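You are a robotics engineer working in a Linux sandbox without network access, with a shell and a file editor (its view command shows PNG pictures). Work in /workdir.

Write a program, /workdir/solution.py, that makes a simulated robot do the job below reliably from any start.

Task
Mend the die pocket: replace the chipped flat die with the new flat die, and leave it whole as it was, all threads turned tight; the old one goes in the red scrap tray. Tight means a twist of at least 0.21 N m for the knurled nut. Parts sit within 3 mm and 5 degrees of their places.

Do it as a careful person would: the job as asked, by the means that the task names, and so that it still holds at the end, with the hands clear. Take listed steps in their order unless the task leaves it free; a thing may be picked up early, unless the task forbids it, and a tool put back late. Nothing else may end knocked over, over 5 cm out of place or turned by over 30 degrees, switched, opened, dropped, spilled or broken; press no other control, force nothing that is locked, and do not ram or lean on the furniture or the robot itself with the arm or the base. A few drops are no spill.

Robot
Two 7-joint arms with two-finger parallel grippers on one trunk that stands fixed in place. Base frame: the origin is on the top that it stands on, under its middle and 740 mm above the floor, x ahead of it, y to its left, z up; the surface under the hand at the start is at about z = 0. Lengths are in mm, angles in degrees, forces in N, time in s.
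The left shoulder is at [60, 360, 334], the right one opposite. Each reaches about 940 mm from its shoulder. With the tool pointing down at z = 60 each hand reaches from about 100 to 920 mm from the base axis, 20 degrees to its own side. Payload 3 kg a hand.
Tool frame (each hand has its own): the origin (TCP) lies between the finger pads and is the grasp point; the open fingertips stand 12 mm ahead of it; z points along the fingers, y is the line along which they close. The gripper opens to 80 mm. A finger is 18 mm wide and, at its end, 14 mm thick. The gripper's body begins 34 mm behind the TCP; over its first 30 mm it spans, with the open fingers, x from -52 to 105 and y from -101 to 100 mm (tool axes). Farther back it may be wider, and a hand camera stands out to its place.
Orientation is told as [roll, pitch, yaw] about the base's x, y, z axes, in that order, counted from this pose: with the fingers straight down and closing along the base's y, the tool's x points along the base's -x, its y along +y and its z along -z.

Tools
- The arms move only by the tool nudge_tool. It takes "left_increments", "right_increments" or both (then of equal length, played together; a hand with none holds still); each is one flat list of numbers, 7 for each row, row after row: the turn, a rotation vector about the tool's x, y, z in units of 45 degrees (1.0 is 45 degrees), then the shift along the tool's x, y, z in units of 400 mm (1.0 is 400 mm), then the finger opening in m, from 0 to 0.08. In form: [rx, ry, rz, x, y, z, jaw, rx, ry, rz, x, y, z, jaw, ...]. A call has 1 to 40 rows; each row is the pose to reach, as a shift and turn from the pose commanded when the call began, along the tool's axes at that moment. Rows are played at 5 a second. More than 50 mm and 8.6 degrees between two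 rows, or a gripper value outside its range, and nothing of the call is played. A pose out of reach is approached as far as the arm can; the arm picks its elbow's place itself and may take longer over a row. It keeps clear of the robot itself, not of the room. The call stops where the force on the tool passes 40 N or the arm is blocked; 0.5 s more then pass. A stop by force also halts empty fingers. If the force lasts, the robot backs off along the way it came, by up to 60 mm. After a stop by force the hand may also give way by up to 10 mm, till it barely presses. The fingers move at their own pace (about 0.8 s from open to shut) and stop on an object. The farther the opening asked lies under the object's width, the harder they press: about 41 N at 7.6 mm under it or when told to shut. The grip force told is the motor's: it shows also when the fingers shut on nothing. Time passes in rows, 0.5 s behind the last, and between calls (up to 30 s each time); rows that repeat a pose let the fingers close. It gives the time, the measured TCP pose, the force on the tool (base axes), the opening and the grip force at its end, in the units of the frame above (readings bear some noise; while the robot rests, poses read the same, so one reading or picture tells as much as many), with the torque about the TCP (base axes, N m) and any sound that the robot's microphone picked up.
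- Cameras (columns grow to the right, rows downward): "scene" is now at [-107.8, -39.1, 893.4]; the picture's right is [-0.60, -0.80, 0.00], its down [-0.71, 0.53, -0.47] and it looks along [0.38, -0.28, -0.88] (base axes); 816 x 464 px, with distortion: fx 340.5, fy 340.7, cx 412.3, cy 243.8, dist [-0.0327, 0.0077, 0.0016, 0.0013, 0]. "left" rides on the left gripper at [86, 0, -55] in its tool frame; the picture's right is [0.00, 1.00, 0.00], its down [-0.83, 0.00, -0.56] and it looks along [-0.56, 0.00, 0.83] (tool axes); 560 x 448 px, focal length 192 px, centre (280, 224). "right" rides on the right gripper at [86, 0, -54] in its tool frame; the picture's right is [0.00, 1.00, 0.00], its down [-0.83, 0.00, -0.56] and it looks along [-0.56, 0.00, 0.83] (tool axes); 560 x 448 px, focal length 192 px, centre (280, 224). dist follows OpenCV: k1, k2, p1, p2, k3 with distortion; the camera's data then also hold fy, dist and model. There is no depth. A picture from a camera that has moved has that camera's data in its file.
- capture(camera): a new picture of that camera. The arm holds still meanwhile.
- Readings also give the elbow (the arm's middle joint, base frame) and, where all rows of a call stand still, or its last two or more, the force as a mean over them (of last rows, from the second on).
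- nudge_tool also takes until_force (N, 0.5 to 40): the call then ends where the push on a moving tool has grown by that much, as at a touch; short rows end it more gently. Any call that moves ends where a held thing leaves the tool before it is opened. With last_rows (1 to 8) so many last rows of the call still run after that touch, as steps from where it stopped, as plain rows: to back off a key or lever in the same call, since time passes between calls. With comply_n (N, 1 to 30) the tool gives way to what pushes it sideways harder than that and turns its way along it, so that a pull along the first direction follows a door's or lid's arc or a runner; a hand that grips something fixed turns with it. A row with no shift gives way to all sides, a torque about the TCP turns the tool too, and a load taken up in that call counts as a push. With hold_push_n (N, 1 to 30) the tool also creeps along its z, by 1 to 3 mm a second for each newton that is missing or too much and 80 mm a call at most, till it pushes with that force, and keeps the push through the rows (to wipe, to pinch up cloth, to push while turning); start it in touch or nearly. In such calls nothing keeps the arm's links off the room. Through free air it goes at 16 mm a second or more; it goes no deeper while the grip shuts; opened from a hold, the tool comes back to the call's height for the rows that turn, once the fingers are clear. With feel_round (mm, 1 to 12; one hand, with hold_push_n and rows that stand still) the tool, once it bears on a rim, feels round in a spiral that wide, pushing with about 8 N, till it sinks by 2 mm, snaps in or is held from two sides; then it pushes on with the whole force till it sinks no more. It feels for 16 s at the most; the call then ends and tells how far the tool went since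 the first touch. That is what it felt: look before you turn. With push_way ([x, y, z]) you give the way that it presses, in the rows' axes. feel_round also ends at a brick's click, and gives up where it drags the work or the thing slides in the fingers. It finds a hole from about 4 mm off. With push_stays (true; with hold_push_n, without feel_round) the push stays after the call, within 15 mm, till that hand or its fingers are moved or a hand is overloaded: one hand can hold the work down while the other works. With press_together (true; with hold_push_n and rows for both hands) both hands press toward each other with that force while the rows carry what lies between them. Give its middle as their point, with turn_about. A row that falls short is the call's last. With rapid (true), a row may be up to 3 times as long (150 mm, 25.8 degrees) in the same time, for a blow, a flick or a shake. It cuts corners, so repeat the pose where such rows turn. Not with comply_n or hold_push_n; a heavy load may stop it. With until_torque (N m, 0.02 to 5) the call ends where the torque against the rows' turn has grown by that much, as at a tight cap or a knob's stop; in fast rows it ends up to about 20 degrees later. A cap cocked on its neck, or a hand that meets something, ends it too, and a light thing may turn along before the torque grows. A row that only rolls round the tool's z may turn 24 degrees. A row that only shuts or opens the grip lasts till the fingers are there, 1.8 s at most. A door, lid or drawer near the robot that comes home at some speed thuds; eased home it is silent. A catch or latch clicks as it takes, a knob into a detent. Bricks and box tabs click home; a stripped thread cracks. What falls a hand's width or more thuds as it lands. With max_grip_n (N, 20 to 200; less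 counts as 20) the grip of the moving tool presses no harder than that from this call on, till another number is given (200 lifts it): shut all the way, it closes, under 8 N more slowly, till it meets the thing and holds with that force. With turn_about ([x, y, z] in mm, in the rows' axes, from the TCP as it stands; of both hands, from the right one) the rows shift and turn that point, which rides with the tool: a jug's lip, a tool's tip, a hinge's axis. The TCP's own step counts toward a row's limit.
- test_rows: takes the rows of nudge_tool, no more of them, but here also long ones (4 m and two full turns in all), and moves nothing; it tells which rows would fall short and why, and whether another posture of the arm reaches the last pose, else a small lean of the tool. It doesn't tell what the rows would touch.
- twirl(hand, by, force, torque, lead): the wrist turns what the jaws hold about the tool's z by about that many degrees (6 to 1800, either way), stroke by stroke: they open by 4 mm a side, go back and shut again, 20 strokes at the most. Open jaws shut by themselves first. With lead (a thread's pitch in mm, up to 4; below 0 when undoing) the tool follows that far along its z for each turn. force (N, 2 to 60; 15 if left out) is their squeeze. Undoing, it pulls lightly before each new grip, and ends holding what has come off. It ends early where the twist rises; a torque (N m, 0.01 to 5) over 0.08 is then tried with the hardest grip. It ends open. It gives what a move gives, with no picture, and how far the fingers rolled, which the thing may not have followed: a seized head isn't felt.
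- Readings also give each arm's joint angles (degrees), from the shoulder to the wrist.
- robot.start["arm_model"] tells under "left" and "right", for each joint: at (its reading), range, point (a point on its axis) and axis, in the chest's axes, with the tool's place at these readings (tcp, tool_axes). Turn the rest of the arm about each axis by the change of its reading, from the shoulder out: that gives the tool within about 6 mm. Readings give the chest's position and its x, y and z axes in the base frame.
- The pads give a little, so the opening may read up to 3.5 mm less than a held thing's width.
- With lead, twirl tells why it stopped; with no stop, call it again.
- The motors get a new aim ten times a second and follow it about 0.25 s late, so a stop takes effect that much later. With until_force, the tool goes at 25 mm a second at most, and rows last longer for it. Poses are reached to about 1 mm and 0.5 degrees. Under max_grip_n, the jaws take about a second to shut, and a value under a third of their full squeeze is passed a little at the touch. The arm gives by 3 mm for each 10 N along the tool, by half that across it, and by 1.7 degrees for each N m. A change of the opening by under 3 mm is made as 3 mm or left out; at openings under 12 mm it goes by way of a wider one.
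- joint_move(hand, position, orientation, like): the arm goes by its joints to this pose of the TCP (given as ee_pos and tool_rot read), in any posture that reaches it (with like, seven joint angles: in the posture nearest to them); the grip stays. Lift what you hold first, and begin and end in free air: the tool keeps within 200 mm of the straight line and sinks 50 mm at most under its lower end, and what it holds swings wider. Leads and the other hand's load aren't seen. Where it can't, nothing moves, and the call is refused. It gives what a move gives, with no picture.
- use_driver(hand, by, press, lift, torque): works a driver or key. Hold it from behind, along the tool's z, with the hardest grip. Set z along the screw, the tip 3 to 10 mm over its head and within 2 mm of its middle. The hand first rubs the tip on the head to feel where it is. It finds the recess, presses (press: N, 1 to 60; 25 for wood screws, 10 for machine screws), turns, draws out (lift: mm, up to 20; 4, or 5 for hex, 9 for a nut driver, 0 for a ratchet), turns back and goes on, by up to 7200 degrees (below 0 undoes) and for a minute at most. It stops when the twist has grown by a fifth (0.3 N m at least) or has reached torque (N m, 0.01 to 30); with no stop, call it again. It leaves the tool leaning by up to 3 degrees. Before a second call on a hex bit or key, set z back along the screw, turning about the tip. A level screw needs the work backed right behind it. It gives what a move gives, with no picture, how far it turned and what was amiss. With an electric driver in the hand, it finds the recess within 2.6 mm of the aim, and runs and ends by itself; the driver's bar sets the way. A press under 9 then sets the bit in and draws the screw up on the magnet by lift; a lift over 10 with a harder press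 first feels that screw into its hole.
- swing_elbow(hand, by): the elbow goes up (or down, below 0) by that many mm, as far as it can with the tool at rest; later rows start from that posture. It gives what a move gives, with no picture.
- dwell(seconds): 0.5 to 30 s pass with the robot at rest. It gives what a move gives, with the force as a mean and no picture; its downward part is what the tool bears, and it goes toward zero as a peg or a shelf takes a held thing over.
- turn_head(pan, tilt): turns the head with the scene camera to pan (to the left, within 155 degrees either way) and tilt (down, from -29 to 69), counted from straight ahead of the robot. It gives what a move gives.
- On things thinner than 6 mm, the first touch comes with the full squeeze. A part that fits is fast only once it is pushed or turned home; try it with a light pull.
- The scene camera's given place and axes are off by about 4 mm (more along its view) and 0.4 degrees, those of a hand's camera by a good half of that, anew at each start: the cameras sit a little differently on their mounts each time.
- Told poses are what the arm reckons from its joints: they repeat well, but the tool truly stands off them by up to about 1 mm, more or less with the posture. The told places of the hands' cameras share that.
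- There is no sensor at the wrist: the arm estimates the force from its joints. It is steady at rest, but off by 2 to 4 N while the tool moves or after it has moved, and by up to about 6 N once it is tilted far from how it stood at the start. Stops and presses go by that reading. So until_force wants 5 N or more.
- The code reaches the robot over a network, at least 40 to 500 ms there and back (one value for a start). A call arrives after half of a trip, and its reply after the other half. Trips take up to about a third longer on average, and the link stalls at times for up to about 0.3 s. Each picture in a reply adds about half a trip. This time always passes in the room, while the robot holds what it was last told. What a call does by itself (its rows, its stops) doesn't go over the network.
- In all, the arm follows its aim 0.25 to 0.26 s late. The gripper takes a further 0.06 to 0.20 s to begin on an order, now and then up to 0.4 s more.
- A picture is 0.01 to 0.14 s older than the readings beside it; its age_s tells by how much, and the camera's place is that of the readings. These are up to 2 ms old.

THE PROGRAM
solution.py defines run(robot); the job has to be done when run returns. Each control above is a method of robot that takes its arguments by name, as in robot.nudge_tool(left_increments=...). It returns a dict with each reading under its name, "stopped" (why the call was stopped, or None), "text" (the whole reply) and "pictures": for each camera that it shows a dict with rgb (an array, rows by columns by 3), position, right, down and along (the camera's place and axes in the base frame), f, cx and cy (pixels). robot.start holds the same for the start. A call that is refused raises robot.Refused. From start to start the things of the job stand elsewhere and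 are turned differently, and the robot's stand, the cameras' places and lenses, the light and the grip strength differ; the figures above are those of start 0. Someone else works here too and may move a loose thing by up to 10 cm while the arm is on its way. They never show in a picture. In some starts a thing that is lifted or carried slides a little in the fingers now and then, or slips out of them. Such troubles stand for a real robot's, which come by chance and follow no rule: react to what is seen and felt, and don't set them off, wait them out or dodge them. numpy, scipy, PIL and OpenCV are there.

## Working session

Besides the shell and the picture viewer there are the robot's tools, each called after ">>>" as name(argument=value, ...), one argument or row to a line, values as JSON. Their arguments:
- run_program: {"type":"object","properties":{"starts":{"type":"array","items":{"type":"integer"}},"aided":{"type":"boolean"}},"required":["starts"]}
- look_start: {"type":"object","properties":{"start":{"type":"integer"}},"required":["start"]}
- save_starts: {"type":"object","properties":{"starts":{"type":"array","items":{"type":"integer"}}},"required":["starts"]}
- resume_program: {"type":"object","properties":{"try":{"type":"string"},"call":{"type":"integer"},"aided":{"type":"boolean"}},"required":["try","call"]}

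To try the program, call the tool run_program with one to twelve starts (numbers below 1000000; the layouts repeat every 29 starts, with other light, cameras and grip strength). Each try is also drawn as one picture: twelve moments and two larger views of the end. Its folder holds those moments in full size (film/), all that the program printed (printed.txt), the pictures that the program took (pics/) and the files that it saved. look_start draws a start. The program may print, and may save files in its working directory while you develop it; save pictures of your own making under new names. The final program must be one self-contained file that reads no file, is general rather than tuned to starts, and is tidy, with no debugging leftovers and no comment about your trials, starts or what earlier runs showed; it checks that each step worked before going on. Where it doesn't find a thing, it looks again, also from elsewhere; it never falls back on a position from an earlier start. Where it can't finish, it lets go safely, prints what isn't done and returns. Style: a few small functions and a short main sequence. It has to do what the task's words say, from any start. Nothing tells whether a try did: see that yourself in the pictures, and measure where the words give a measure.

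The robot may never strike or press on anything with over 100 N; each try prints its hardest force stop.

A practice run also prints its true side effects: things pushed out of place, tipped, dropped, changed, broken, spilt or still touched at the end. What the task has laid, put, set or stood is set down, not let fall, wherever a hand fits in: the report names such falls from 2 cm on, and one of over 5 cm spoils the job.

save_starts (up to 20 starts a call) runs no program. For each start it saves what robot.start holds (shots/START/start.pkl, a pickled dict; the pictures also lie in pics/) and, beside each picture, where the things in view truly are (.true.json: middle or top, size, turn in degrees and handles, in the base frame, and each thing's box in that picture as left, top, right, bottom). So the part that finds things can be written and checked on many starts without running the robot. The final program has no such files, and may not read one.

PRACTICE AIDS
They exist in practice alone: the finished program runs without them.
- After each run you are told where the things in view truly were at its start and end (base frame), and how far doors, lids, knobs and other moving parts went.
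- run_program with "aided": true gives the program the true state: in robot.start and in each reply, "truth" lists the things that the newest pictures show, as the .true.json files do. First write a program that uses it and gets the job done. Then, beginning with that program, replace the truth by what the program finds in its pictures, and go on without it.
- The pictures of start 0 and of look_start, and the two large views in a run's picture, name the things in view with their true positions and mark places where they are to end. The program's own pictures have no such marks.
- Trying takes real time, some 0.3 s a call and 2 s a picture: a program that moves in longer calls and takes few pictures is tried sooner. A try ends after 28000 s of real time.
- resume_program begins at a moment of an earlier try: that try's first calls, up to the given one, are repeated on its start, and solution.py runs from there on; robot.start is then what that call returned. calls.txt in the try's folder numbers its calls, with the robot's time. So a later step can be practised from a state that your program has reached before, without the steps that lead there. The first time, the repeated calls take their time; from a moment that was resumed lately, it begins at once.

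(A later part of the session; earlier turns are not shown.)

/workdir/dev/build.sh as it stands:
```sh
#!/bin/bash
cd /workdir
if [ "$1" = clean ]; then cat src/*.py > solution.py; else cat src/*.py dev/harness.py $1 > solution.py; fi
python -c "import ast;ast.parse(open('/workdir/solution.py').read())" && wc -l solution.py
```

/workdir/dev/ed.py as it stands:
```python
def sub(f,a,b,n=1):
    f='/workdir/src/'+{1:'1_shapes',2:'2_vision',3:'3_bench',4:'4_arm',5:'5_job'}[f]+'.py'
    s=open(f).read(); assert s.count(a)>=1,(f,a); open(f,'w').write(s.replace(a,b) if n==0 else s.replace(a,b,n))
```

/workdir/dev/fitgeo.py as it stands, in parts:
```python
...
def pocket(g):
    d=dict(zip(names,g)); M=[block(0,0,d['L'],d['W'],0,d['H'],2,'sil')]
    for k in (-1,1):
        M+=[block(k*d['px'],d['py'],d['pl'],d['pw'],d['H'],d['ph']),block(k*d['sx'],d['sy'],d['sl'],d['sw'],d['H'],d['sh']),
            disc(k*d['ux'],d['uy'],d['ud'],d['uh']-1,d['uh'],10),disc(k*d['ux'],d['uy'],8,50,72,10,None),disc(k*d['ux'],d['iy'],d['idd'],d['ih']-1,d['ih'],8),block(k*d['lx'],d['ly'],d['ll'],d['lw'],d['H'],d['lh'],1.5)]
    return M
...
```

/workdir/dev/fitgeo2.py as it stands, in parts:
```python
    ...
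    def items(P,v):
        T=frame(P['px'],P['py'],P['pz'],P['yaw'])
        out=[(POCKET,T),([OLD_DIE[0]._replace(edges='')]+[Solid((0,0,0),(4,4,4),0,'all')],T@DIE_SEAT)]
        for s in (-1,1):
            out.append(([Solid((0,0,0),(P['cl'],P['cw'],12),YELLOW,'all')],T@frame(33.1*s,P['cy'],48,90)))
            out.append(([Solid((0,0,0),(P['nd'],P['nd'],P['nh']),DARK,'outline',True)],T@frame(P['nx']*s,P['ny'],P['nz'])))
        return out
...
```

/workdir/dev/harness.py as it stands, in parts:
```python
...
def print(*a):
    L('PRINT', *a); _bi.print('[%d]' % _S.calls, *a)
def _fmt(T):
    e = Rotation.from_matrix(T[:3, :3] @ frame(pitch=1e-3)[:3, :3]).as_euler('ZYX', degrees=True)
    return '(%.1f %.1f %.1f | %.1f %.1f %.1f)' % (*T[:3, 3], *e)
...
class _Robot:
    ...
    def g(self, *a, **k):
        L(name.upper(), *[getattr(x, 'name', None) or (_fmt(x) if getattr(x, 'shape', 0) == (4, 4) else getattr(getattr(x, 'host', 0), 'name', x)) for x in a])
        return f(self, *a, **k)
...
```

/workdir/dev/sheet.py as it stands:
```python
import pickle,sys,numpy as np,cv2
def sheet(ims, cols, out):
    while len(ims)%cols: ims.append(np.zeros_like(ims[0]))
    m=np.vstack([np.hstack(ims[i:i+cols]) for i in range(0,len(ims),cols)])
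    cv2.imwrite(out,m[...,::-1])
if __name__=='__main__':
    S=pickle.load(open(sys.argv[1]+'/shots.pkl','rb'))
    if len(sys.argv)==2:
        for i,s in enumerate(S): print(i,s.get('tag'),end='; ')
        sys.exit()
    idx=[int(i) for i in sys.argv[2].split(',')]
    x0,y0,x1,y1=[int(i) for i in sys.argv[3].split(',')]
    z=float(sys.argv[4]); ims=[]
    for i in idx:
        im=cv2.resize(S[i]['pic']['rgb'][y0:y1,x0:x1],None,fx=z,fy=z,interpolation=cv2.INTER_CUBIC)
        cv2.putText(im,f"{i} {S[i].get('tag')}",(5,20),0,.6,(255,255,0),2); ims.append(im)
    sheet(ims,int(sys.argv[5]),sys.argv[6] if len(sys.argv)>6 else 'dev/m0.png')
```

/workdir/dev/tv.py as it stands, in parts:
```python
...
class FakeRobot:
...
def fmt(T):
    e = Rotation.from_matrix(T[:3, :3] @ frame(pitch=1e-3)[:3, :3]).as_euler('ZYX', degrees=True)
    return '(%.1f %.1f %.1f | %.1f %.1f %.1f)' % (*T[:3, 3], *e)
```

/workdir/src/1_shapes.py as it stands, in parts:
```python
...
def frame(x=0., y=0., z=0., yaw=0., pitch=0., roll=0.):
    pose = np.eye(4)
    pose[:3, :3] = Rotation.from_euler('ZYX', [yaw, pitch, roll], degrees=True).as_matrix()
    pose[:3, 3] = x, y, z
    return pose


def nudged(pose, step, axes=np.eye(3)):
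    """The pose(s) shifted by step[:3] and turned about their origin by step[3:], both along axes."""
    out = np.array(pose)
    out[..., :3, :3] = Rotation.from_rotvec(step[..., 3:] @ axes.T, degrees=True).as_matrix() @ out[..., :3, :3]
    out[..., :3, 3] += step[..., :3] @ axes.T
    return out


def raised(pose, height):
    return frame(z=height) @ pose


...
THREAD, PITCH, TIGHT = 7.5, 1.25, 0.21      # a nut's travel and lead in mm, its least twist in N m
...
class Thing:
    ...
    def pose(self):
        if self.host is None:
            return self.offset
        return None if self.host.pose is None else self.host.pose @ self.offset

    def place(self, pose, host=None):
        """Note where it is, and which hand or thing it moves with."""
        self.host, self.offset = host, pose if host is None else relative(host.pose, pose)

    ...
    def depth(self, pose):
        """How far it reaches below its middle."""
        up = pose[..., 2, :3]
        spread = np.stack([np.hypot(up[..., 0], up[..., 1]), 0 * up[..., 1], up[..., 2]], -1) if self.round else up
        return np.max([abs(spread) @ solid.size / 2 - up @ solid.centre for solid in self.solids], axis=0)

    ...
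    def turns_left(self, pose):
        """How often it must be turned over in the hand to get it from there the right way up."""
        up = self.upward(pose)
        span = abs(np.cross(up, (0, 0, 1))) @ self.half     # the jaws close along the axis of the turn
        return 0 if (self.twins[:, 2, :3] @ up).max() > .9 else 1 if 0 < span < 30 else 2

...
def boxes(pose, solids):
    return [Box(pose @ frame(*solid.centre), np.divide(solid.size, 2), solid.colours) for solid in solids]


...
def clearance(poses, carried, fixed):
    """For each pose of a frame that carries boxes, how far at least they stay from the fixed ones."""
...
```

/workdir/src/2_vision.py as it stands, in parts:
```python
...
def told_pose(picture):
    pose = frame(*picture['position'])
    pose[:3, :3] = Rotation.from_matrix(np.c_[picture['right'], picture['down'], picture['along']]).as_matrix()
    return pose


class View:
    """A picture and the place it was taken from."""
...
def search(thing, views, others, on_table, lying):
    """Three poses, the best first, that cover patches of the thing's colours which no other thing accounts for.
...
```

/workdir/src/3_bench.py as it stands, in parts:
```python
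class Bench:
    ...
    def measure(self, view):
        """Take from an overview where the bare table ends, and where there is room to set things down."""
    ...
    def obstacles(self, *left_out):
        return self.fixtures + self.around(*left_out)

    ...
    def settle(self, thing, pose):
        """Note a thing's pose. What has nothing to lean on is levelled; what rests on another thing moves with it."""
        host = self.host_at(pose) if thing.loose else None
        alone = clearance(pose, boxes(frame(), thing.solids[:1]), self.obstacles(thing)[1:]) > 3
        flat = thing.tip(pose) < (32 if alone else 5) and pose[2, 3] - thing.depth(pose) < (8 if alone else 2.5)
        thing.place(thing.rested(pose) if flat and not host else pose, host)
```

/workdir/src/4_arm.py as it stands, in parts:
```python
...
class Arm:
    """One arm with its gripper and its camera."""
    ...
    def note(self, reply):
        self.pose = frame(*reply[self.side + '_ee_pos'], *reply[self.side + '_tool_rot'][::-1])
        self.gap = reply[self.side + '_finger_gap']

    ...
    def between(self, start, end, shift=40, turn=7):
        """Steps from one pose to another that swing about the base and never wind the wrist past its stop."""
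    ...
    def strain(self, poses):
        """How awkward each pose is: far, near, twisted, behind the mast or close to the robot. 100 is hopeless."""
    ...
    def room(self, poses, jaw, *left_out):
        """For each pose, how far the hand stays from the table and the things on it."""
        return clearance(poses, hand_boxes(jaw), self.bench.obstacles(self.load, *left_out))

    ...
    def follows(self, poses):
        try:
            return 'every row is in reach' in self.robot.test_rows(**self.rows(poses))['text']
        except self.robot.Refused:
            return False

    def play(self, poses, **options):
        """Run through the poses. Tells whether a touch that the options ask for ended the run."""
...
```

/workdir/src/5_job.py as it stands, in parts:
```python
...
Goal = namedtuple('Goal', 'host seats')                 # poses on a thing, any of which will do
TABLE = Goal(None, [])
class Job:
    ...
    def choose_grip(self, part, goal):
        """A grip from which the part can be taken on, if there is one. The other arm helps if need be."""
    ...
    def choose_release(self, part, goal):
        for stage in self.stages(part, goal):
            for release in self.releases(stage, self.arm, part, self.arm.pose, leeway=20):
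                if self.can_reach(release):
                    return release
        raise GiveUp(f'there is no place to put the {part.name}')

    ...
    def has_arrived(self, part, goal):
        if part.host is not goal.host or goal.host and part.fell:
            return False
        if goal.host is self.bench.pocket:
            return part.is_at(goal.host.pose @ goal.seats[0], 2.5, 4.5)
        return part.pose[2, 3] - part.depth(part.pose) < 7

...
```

```bash
cd /workdir; python - <<'EOF'
import sys; sys.path.insert(0,'dev')
from ed import sub
sub(5,"        if arm.balked or goal.host","        if arm.load and arm.balked or goal.host")
sub(5,"        part, self.arm.load, self.arm.balked = self.arm.load, None, False\n","        part, self.arm.load = self.arm.load, None\n")
EOF
ls runs/032_start80/pics | head -8; cat runs/032_start80/pics/*scene.json | head -c 900; echo; ls shots | wc -l; python - <<'EOF'
import glob,re,collections
d=collections.defaultdict(list)
for f in sorted(glob.glob('/workdir/runs/*/pics/*_scene.png')):
    m=re.search(r'runs/(\d+)_start(\d+)/pics/(\d+)_',f)
    if m and int(m.group(3))>0: d[int(m.group(2))%29].append(m.group(1)+'_'+m.group(2))
print({k:v[-1] for k,v in sorted(d.items())})
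EOF
```

```text
000_left.json
000_left.png
000_right.json
000_right.png
000_scene.json
000_scene.png
012_scene.json
012_scene.png
{"position": [-100.2, -27.7, 894.1], "right": [-0.4199, -0.9076, 0.0], "down": [-0.7951, 0.3678, -0.4821], "along": [0.4376, -0.2024, -0.8761], "f": 411.5, "cx": 412.3, "cy": 243.8, "fy": 411.7, "dist": [-0.0327, 0.0077, 0.0016, 0.0013, 0], "model": "radial", "age_s": 0.035}{"position": [-100.2, 0.1, 888.7], "right": [0.0006, -1.0, 0.0], "down": [-0.914, -0.0006, -0.4057], "along": [0.4057, 0.0003, -0.914], "f": 411.5, "cx": 412.3, "cy": 243.8, "fy": 411.7, "dist": [-0.0327, 0.0077, 0.0016, 0.0013, 0], "model": "radial", "age_s": 0.033}
40
{0: '032_58', 1: '022_1', 2: '022_2', 3: '032_61', 4: '032_62', 5: '032_63', 6: '019_6', 7: '029_7', 8: '025_37', 9: '032_67', 11: '032_69', 12: '025_41', 14: '029_14', 17: '032_75', 18: '026_18', 19: '032_77', 20: '020_20', 21: '032_79', 22: '032_80', 24: '032_82', 26: '022_26', 28: '032_115'}
```

```bash
cd /workdir; cat > dev/sim.py <<'EOF'
import sys; sys.path.insert(0,'/workdir/dev')
from tv import *
import re, collections, warnings
def overviews():
    d={}
    for f in sorted(glob.glob('/workdir/runs/*/pics/*_scene.png')):
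        m=re.search(r'runs/(\d+)_start(\d+)/pics/(\d+)_',f)
        if m and int(m.group(3))>0 and int(m.group(1))>=19: d[int(m.group(2))%29]=f
    return d
def oview(f):
    p=json.load(open(f[:-3]+'json')); p['rgb']=cv2.imread(f)[...,::-1].copy(); v=View(p,told_pose(p))
    lens=np.array([[v.focal,0,v.centre[0]],[0,v.focal,v.centre[1]],[0,0,1]]); v.rgb=cv2.undistort(p['rgb'],lens,np.array(p['dist'],float)); return v
def truth(n):
    out={}
    for x in glob.glob(f'/workdir/shots/{n}/pics/*.true.json'):
        d=json.load(open(x))
        for t in (d if isinstance(d,list) else d['things']):
            if 'centre' in t: out[t['name']]=t
    return out
def setup(n,f):
    J=Job(FakeRobot()); B=J.bench; B.measure(oview(f)); T=truth(n)
    for th,name,z in ((B.pocket,'die pocket',8),(B.tray,'scrap tray',13),(B.new_die,'flat die',17)):
        if name not in T: return None
        th.place(frame(*T[name]['centre'][:2],z,T[name]['yaw']))
    work=[B.pocket.pose@frame(x,0,60,yaw) for x in (-35,35) for yaw in range(0,360,20)]
    J.arms.sort(key=lambda a:a.strain(work).clip(0,100).sum()); J.arm=J.arms[0]
    J.use=lambda arm:setattr(J,'arm',arm); J.can_reach=lambda pose:True
    return J
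def carry(J,part,goal,log,limit=8):
    for k in range(limit):
        if J.has_arrived(part,goal): part.trail.clear(); return k
        t=time.time(); g=J.choose_grip(part,goal)
        if g is None: log.append(f'   {part.name} NO GRIP at {fmt(part.pose)}'); return 99
        a=J.arm; a.pose=g.pose; a.load=part; part.place(part.pose,a)
        r=J.choose_release(part,goal); a.pose=r; pose=part.pose; a.load=None; J.bench.settle(part,pose); part.fell=False; part.trail.append(pose[:3,3])
        log.append(f'   {part.name:11s} {a.side[0]} grip {fmt(g.pose)} s{a.strain(g.pose)[0]:.0f} -> {fmt(r)} s{a.strain(r)[0]:.0f} {part.host.name if part.host else ""} {time.time()-t:.1f}s')
    return 98
def steps(J):
    B=J.bench
    tray=Goal(B.tray,[frame(x,0,z,yaw,roll=roll) for (z,roll),yaw,x in product(((8,0),(1,90)),(0,25,-25),(0,18,-18))])
    return [(p,TABLE) for p in B.nuts+B.clamps]+[(B.old_die,tray)]+[(p,Goal(B.pocket,[p.seat])) for p in (B.new_die,*B.clamps)]+[(p,Goal(B.pocket,[raised(p.seat,THREAD)])) for p in B.nuts]
if __name__=='__main__':
    O=overviews()
    for n in map(int,sys.argv[1:]):
        if n not in O: continue
        J=setup(n,O[n])
        if J is None: print(n,'no truth'); continue
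        log=[]; t=time.time(); c=[carry(J,p,g,log) for p,g in steps(J)]
        print(n,J.arms[0].side,c,'%.0fs'%(time.time()-t),'max strain',max([int(x) for l in log for x in re.findall(r' s(\d+)',l)]))
        for l in log:
            if os.environ.get('V') or max(c)>1 and ('die' in l[:16] or 'NO' in l): print(l)
EOF
export OMP_NUM_THREADS=1; (python dev/sim.py $(seq 0 11) > /tmp/s1.txt 2>&1 &  python dev/sim.py $(seq 12 28) > /tmp/s2.txt 2>&1; wait); cat /tmp/s1.txt /tmp/s2.txt
```

```text
0 left [1, 1, 1, 1, 1, 1, 1, 1, 1, 1] 19s max strain 72
1 left [1, 1, 1, 1, 1, 1, 1, 1, 1, 1] 22s max strain 0
2 left [1, 1, 1, 1, 1, 1, 1, 1, 1, 1] 24s max strain 1
3 left [1, 1, 1, 1, 1, 1, 1, 1, 1, 1] 19s max strain 2
4 left [1, 1, 1, 1, 1, 1, 1, 1, 1, 1] 23s max strain 54
5 no truth
6 left [1, 1, 1, 1, 1, 1, 1, 1, 1, 1] 18s max strain 3
7 left [1, 1, 1, 1, 1, 1, 1, 1, 1, 1] 15s max strain 72
8 left [1, 1, 1, 1, 1, 2, 1, 1, 1, 1] 20s max strain 5
   chipped die l grip (230.5 -114.1 46.0 | -106.0 0.0 0.0) s0 -> (400.0 80.0 34.0 | -90.0 0.0 0.0) s0 scrap tray 1.4s
   new die     r grip (448.0 -421.0 30.0 | -17.0 0.0 0.0) s0 -> (370.0 270.0 30.0 | 60.0 0.0 0.0) s0  1.0s
   new die     l grip (370.0 270.0 30.0 | 60.0 0.0 0.0) s5 -> (230.5 -114.1 46.0 | -106.0 0.0 0.0) s0 die pocket 1.4s
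9 no truth
11 left [1, 1, 1, 1, 1, 2, 1, 1, 1, 1] 20s max strain 43
   chipped die l grip (295.4 -135.8 46.0 | -75.0 0.0 0.0) s0 -> (400.0 180.0 34.0 | -90.0 0.0 0.0) s0 scrap tray 1.5s
   new die     l grip (181.6 -242.4 30.0 | -171.0 0.0 0.0) s43 -> (352.0 -268.8 30.0 | -60.0 0.0 -0.0) s0  0.4s
   new die     l grip (370.0 -300.0 30.0 | -60.0 0.0 -0.0) s9 -> (295.4 -135.8 46.0 | -75.0 0.0 0.0) s0 die pocket 1.3s
12 left [1, 1, 1, 1, 1, 2, 1, 1, 1, 1] 22s max strain 68
   chipped die l grip (273.8 -79.6 46.0 | -161.0 0.0 0.0) s0 -> (350.0 130.0 34.0 | -90.0 0.0 0.0) s0 scrap tray 1.7s
   new die     l grip (68.6 -157.5 30.0 | 158.0 0.0 0.0) s68 -> (430.0 414.0 30.0 | -90.0 0.0 0.0) s0  0.8s
   new die     l grip (430.0 450.0 30.0 | -90.0 0.0 0.0) s0 -> (273.8 -79.6 46.0 | -161.0 0.0 0.0) s0 die pocket 0.8s
14 left [1, 1, 1, 1, 1, 99, 1, 1, 1, 1] 18s max strain 0
   chipped die l grip (271.4 5.1 46.0 | -138.0 0.0 0.0) s0 -> (400.0 180.0 34.0 | -90.0 0.0 0.0) s0 scrap tray 1.6s
   new die NO GRIP at (187.0 -292.0 17.0 | 127.0 0.0 0.0)
17 right [1, 1, 1, 1, 1, 2, 1, 1, 1, 1] 19s max strain 46
   chipped die r grip (459.3 -286.9 46.0 | 98.0 0.0 0.0) s0 -> (278.0 -46.0 34.0 | 42.0 0.0 0.0) s0 scrap tray 1.6s
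   new die     r grip (237.0 -194.0 30.0 | 2.0 20.0 0.0) s46 -> (310.0 180.0 30.0 | 60.0 20.0 0.0) s0  1.2s
   new die     r grip (310.0 180.0 30.0 | 60.0 0.0 0.0) s0 -> (459.3 -286.9 46.0 | -82.0 0.0 0.0) s28 die pocket 1.1s
18 right [1, 1, 1, 1, 1, 2, 1, 1, 1, 1] 20s max strain 68
   chipped die r grip (215.4 4.5 46.0 | 77.0 0.0 0.0) s0 -> (400.0 180.0 34.0 | 90.0 0.0 0.0) s0 scrap tray 1.2s
   new die     l grip (116.0 -176.7 30.0 | 2.0 35.0 -0.0) s68 -> (431.2 -18.0 30.0 | -30.0 35.0 0.0) s0  0.3s
   new die     r grip (400.0 0.0 30.0 | 150.0 0.0 0.0) s0 -> (215.4 4.5 46.0 | 77.0 0.0 0.0) s0 die pocket 1.4s
19 left [1, 1, 1, 1, 1, 1, 1, 1, 1, 1] 21s max strain 41
20 left [1, 1, 1, 1, 1, 1, 1, 1, 1, 1] 17s max strain 2
21 left [1, 1, 1, 1, 1, 1, 1, 1, 1, 1] 18s max strain 5
22 left [1, 1, 1, 1, 1, 2, 1, 1, 1, 1] 19s max strain 48
   chipped die l grip (208.2 -185.4 46.0 | -95.0 0.0 0.0) s0 -> (400.0 80.0 34.0 | -90.0 0.0 0.0) s0 scrap tray 1.1s
   new die     r grip (324.0 -475.0 30.0 | -77.0 0.0 0.0) s48 -> (160.0 0.0 30.0 | -150.0 0.0 0.0) s0  0.8s
   new die     l grip (160.0 0.0 30.0 | -150.0 0.0 0.0) s0 -> (208.2 -185.4 46.0 | -95.0 0.0 0.0) s0 die pocket 1.1s
24 left [1, 1, 1, 1, 1, 1, 1, 1, 1, 1] 15s max strain 17
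26 left [1, 1, 1, 1, 1, 1, 1, 1, 1, 1] 19s max strain 0
28 left [1, 1, 1, 1, 1, 99, 1, 1, 1, 1] 15s max strain 1
   chipped die l grip (175.2 -86.5 46.0 | -121.0 0.0 0.0) s0 -> (300.0 130.0 34.0 | -90.0 0.0 0.0) s1 scrap tray 1.0s
   new die NO GRIP at (65.0 -240.0 17.0 | -20.0 0.0 0.0)
```

```bash
cd /workdir; cat > dev/sim2.py <<'EOF'
import sys; sys.path.insert(0,'/workdir/dev')
from sim import *
O=overviews(); rng=np.random.default_rng(int(sys.argv[1]))
ATT={'new die':[('side',frame(roll=90)),('side',frame(roll=-90)),('upside',frame(roll=180)),('end',frame(pitch=90))],
     'clamp':[('edge',frame(roll=90)),('end',frame(pitch=90))],'nut':[('upside',frame(roll=180)),('edge',frame(roll=90)),('lean',frame(roll=43))]}
for n in map(int,sys.argv[2:]):
    if n not in O: continue
    J=setup(n,O[n])
    if J is None: continue
    B=J.bench; out=[]
    for p,g in steps(J):
        log=[]; name='-'
        if g.host is B.pocket:
            name,A=ATT[p.name][rng.integers(len(ATT[p.name]))]
            for _ in range(1000):
                xy=p.pose[:2,3]+rng.uniform()*(B.pocket.pose[:2,3]-p.pose[:2,3])+rng.normal(size=2)*30
                T=frame(*xy,0,rng.uniform(0,360))@A; T=raised(T,p.depth(T))
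                if clearance(T,boxes(frame(),p.solids[:1]),B.obstacles(p)[1:])>2: break
            p.place(T); p.fell=True
        t=time.time(); c=carry(J,p,g,log)
        if g.host is B.pocket:
            out.append(f'{p.name} {name} {c} ({time.time()-t:.0f}s)')
            want={'side':3,'upside':3,'end':2,'edge':2,'lean':2}[name]
            if c>want or os.environ.get('V'): print(n,out[-1],fmt(T)); print('\n'.join(log))
        if c>90:
            p.place(B.pocket.pose@p.seat,B.pocket)
    print(n,'; '.join(out),flush=True)
EOF
export OMP_NUM_THREADS=1; (timeout 560 python dev/sim2.py 1 0 1 2 3 4 6 > /tmp/s1.txt 2>&1 &  timeout 560 python dev/sim2.py 2 17 18 19 20 21 22 > /tmp/s2.txt 2>&1; wait); cat /tmp/s1.txt /tmp/s2.txt | cut -c1-200
```

```text
<string>:890: UserWarning: Gimbal lock detected. Setting third angle to zero since it is not possible to uniquely determine all angles.
<string>:906: UserWarning: Gimbal lock detected. Setting third angle to zero since it is not possible to uniquely determine all angles.
0 new die side 4 (5s) (209.0 -219.8 10.0 | -162.1 0.0 -90.0)
   new die     l grip (174.8 -230.9 16.0 | -162.1 0.0 0.0) s36 -> (278.8 -318.0 16.0 | -150.0 0.0 0.0) s2  1.0s
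   new die     l grip (313.5 -298.0 17.2 | 30.0 45.0 -0.0) s22 -> (542.8 390.0 49.0 | 0.0 -45.0 0.0) s0  1.8s
   new die     l grip (550.0 386.0 66.0 | 90.0 -35.0 0.0) s41 -> (550.0 411.0 21.0 | 90.0 55.0 0.0) s1  1.2s
   new die     l grip (550.0 390.0 30.0 | -90.0 0.0 0.0) s0 -> (219.8 -109.6 46.0 | -142.0 0.0 -0.0) s0 die pocket 0.7s
0 nut edge 99 (1s) (143.2 -167.7 13.9 | -165.2 0.0 90.0)
   nut NO GRIP at (143.2 -167.7 13.9 | -165.2 0.0 90.0)
0 new die side 4 (5s); clamp end 2 (2s); clamp edge 2 (3s); nut lean 1 (2s); nut edge 99 (1s)
1 clamp edge 3 (4s) (358.7 -61.5 13.2 | 69.0 0.0 90.0)
   clamp       l grip (358.7 -61.5 22.4 | -111.0 0.0 0.0) s0 -> (400.0 360.0 22.4 | -90.0 0.0 0.0) s0  1.3s
   clamp       l grip (396.0 360.0 22.4 | -0.0 -10.0 -0.0) s20 -> (403.3 275.8 18.5 | 60.0 55.0 0.0) s0  1.4s
   clamp       l grip (400.0 270.0 13.7 | -30.0 0.0 0.0) s0 -> (316.6 -128.7 63.7 | -152.0 0.0 0.0) s0 die pocket 0.9s
1 new die side 3 (3s); clamp edge 3 (4s); clamp end 2 (2s); nut lean 1 (2s); nut lean 1 (2s)
<string>:942: UserWarning: Gimbal lock detected. Setting third angle to zero since it is not possible to uniquely determine all angles.
2 clamp edge 3 (4s) (476.3 79.3 13.2 | 64.3 0.0 90.0)
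   clamp       l grip (476.3 79.3 22.4 | -25.7 0.0 -0.0) s0 -> (400.0 360.0 22.4 | 0.0 0.0 0.0) s0  1.7s
   clamp       l grip (396.0 360.0 22.4 | 0.0 -10.0 -0.0) s20 -> (496.6 360.0 18.5 | 0.0 55.0 0.0) s0  1.6s
   clamp       l grip (490.0 360.0 13.7 | -90.0 0.0 0.0) s0 -> (354.3 -134.2 63.7 | -130.0 0.0 0.0) s0 die pocket 0.7s
2 nut edge 99 (1s) (250.0 -166.6 13.9 | -124.6 0.0 90.0)
   nut NO GRIP at (250.0 -166.6 13.9 | -124.6 0.0 90.0)
2 new die upside 3 (4s); clamp end 2 (2s); clamp edge 3 (4s); nut upside 2 (6s); nut edge 99 (1s)
3 new die side 4 (4s) (196.8 -128.5 10.0 | 92.8 0.0 90.0)
   new die     l grip (196.8 -128.5 16.0 | -87.2 0.0 0.0) s0 -> (490.0 420.0 16.0 | 0.0 0.0 0.0) s0  1.3s
   new die     l grip (494.0 420.0 17.2 | -0.0 45.0 -0.0) s0 -> (220.0 -202.8 49.0 | -90.0 -45.0 0.0) s5  1.1s
   new die     l grip (224.0 -210.0 66.0 | 180.0 -35.0 0.0) s0 -> (511.0 420.0 21.0 | 0.0 55.0 0.0) s0  0.7s
   new die     l grip (486.0 420.0 30.0 | 0.0 0.0 -0.0) s0 -> (355.0 -158.8 46.0 | 142.0 0.0 0.0) s0 die pocket 0.5s
3 new die side 4 (4s); clamp end 2 (1s); clamp end 2 (1s); nut upside 2 (5s); nut upside 3 (8s)
4 new die side 99 (0s) (129.7 -201.3 10.0 | 141.3 0.0 -90.0)
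   new die NO GRIP at (129.7 -201.3 10.0 | 141.3 0.0 -90.0)
4 new die side 99 (0s); clamp end 2 (1s); clamp edge 2 (1s); nut edge 1 (1s); nut lean 1 (1s)
6 new die side 4 (3s) (386.8 -197.9 10.0 | -157.7 0.0 -90.0)
   new die     l grip (386.8 -197.9 16.0 | -157.7 0.0 0.0) s0 -> (520.0 420.0 16.0 | -90.0 0.0 0.0) s0  1.1s
   new die     l grip (520.0 424.0 17.2 | 90.0 45.0 -0.0) s0 -> (512.8 420.0 49.0 | 0.0 -45.0 0.0) s0  0.7s
   new die     l grip (520.0 420.0 66.0 | 90.0 -10.0 0.0) s17 -> (416.5 489.5 43.3 | 30.0 55.0 -0.0) s0  0.6s
   new die     l grip (400.0 480.0 30.0 | -150.0 0.0 0.0) s8 -> (312.6 -78.2 46.0 | -40.0 0.0 0.0) s0 die pocket 0.3s
6 clamp edge 3 (2s) (255.6 20.9 13.2 | -81.4 0.0 90.0)
   clamp       l grip (254.4 28.8 22.4 | -81.4 0.0 -0.0) s0 -> (393.1 476.0 22.4 | 30.0 0.0 -0.0) s0  0.7s
   clamp       l grip (398.0 483.5 22.4 | -60.0 -10.0 -0.0) s0 -> (490.0 456.6 18.5 | 90.0 55.0 0.0) s0  0.7s
   clamp       l grip (490.0 450.0 13.7 | 0.0 0.0 0.0) s0 -> (353.3 -81.2 63.7 | -130.0 0.0 0.0) s0 die pocket 0.3s
6 nut edge 3 (2s) (223.6 -99.4 13.9 | 55.6 0.0 90.0)
   nut         l grip (223.6 -99.4 17.9 | 145.6 35.0 0.0) s0 -> (310.0 -300.0 17.9 | 120.0 35.0 0.0) s8  0.8s
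   nut         l grip (312.0 -303.5 17.9 | 120.0 -10.0 0.0) s15 -> (401.0 478.3 18.5 | -60.0 55.0 -0.0) s0  0.7s
   nut         l grip (400.0 480.0 15.0 | -60.0 0.0 0.0) s0 -> (352.7 -81.9 84.5 | -130.0 0.0 0.0) s0 die pocket 0.8s
6 new die side 4 (3s); clamp edge 2 (1s); clamp edge 3 (2s); nut upside 3 (4s); nut edge 3 (2s)
<string>:890: UserWarning: Gimbal lock detected. Setting third angle to zero since it is not possible to uniquely determine all angles.
<string>:906: UserWarning: Gimbal lock detected. Setting third angle to zero since it is not possible to uniquely determine all angles.
17 clamp edge 3 (4s) (539.6 -455.9 13.2 | -115.3 0.0 90.0)
   clamp       r grip (539.6 -455.9 22.4 | 64.7 0.0 0.0) s0 -> (370.0 270.0 22.4 | 150.0 0.0 0.0) s0  1.1s
   clamp       r grip (368.0 266.5 22.4 | 60.0 -10.0 0.0) s0 -> (276.7 204.2 18.5 | -120.0 55.0 0.0) s7  1.8s
   clamp       r grip (280.0 210.0 13.7 | 150.0 0.0 0.0) s0 -> (478.3 -250.8 63.7 | 8.0 0.0 0.0) s0 die pocket 0.8s
17 new die end 2 (2s); clamp edge 3 (4s); clamp edge 2 (3s); nut lean 1 (2s); nut lean 1 (1s)
18 new die side 3 (3s); clamp edge 2 (2s); clamp edge 2 (2s); nut upside 2 (7s); nut upside 2 (7s)
19 new die side 3 (3s); clamp edge 2 (2s); clamp edge 2 (2s); nut edge 1 (1s); nut lean 1 (1s)
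<string>:942: UserWarning: Gimbal lock detected. Setting third angle to zero since it is not possible to uniquely determine all angles.
20 clamp edge 3 (2s) (203.8 -240.6 13.2 | -42.2 0.0 90.0)
   clamp       l grip (203.8 -240.6 22.4 | -132.2 0.0 -0.0) s9 -> (310.0 -300.0 22.4 | -150.0 0.0 0.0) s0  0.4s
   clamp       l grip (313.5 -298.0 22.4 | -150.0 -10.0 0.0) s0 -> (400.0 353.4 18.5 | -90.0 55.0 0.0) s0  1.1s
   clamp       l grip (400.0 360.0 13.7 | -0.0 0.0 -0.0) s0 -> (188.3 -147.1 63.7 | -33.0 0.0 -0.0) s0 die pocket 0.5s
20 nut edge 99 (1s) (482.7 61.3 13.9 | -65.4 0.0 90.0)
   nut NO GRIP at (482.7 61.3 13.9 | -65.4 0.0 90.0)
20 new die side 3 (3s); clamp end 2 (1s); clamp edge 3 (2s); nut edge 2 (3s); nut edge 99 (1s)
21 new die upside 3 (3s); clamp edge 2 (2s); clamp end 2 (1s); nut edge 1 (1s); nut edge 1 (1s)
22 nut lean 99 (1s) (226.8 -80.2 13.2 | 83.3 0.0 43.0)
   nut NO GRIP at (226.8 -80.2 13.2 | 83.3 0.0 43.0)
22 new die end 2 (1s); clamp edge 2 (1s); clamp end 2 (1s); nut lean 99 (1s); nut upside 2 (4s)
```

```bash
cd /workdir; python - <<'EOF'
import sys; sys.path.insert(0,'dev')
from ed import sub
sub(4,'''        yaw, pitch, roll = Rotation.from_matrix(poses[..., :3, :3]).as_euler('ZYX', degrees=True).T
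        bearing = np.degrees(np.arctan2(y, x))
''','''        bearing, yaw, pitch, roll = np.degrees([
            np.arctan2(y, x), np.arctan2(poses[..., 1, 0], poses[..., 0, 0]),
            -np.arcsin(poses[..., 2, 0].clip(-1, 1)), np.arctan2(poses[..., 2, 1], poses[..., 2, 2])])
''')
sub(5,"(130 - room).clip(0) * (part.turns_left(part.pose) > 0)","(180 - room).clip(0) * (part.turns_left(part.pose) > 0)")
EOF
cat > dev/p_drops.py <<'EOF'

# dev only: let go of carried parts now and then, to practise the recovery
_move = Arm.move
_rng = None
class _D: n = 0; last = None
def move(self, goal, slack=0, **options):
    global _rng
    if _rng is None: _rng = np.random.default_rng(int(abs(self.robot.start['pictures']['scene']['rgb'].astype(int).sum())) % 100000)
    far = np.linalg.norm((goal - self.pose)[:2, 3]) > 100 and self.pose[2, 3] > 115
    if self.load and far and _D.n < DROPS and self.load is not _D.last and _rng.uniform() < CHANCE.get(self.load.name, .3):
        _D.n += 1; _D.last = self.load
        poses = self.between(self.pose, goal)[:28]; k = _rng.integers(1, len(poses) + 1)
        lean = np.r_[0, 0, 0, _rng.normal(size=2).clip(-1.5, 1.5) * 20 * (_rng.uniform() < .7), 0]
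        end = nudged(raised(poses[k - 1], 10), lean)
        if self.strain(end) > 60 or self.room(end, 40) < 15: end = poses[k - 1]
        path = self.between(self.pose, end, 40, 6)
        if len(path) < 36 and self.follows(path):
            rows = self.rows(path + [end] * 4); r = np.reshape(rows[self.side + '_increments'], (-1, 7))
            r[max(len(path) - 1, 0):-2, 6] = (self.gap + 14) / 1000
            print('DROP', self.load.name, _fmt(end))
            self.note(self.robot.nudge_tool(**{self.side + '_increments': r.ravel().tolist()}))
            self.play([self.pose] * 3)
    return _move(self, goal, slack, **options)
Arm.move = move
DROPS, CHANCE = 3, {'nut': .3, 'clamp': .25, 'new die': .6, 'chipped die': .3}
EOF
dev/build.sh dev/p_drops.py; OMP_NUM_THREADS=1 timeout 300 python dev/sim2.py 1 0 6 | cut -c1-170
```

```text
1309 solution.py
0 new die side 4 (5s) (209.0 -219.8 10.0 | -162.1 0.0 -90.0)
   new die     l grip (174.8 -230.9 16.0 | -162.1 0.0 0.0) s36 -> (278.8 -318.0 16.0 | -150.0 0.0 0.0) s2  1.0s
   new die     l grip (313.5 -298.0 17.2 | 30.0 45.0 -0.0) s22 -> (542.8 390.0 49.0 | 0.0 -45.0 0.0) s0  1.7s
   new die     l grip (550.0 386.0 66.0 | 90.0 -35.0 0.0) s41 -> (550.0 411.0 21.0 | 90.0 55.0 0.0) s1  1.2s
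   new die     l grip (550.0 390.0 30.0 | -90.0 0.0 0.0) s0 -> (219.8 -109.6 46.0 | -142.0 0.0 -0.0) s0 die pocket 0.7s
0 nut edge 99 (1s) (143.2 -167.7 13.9 | -165.2 0.0 90.0)
   nut NO GRIP at (143.2 -167.7 13.9 | -165.2 0.0 90.0)
0 new die side 4 (5s); clamp end 2 (2s); clamp edge 2 (2s); nut lean 1 (2s); nut edge 99 (1s)
6 new die side 3 (4s); clamp edge 2 (2s); clamp end 2 (2s); nut lean 1 (2s); nut lean 1 (1s)
```

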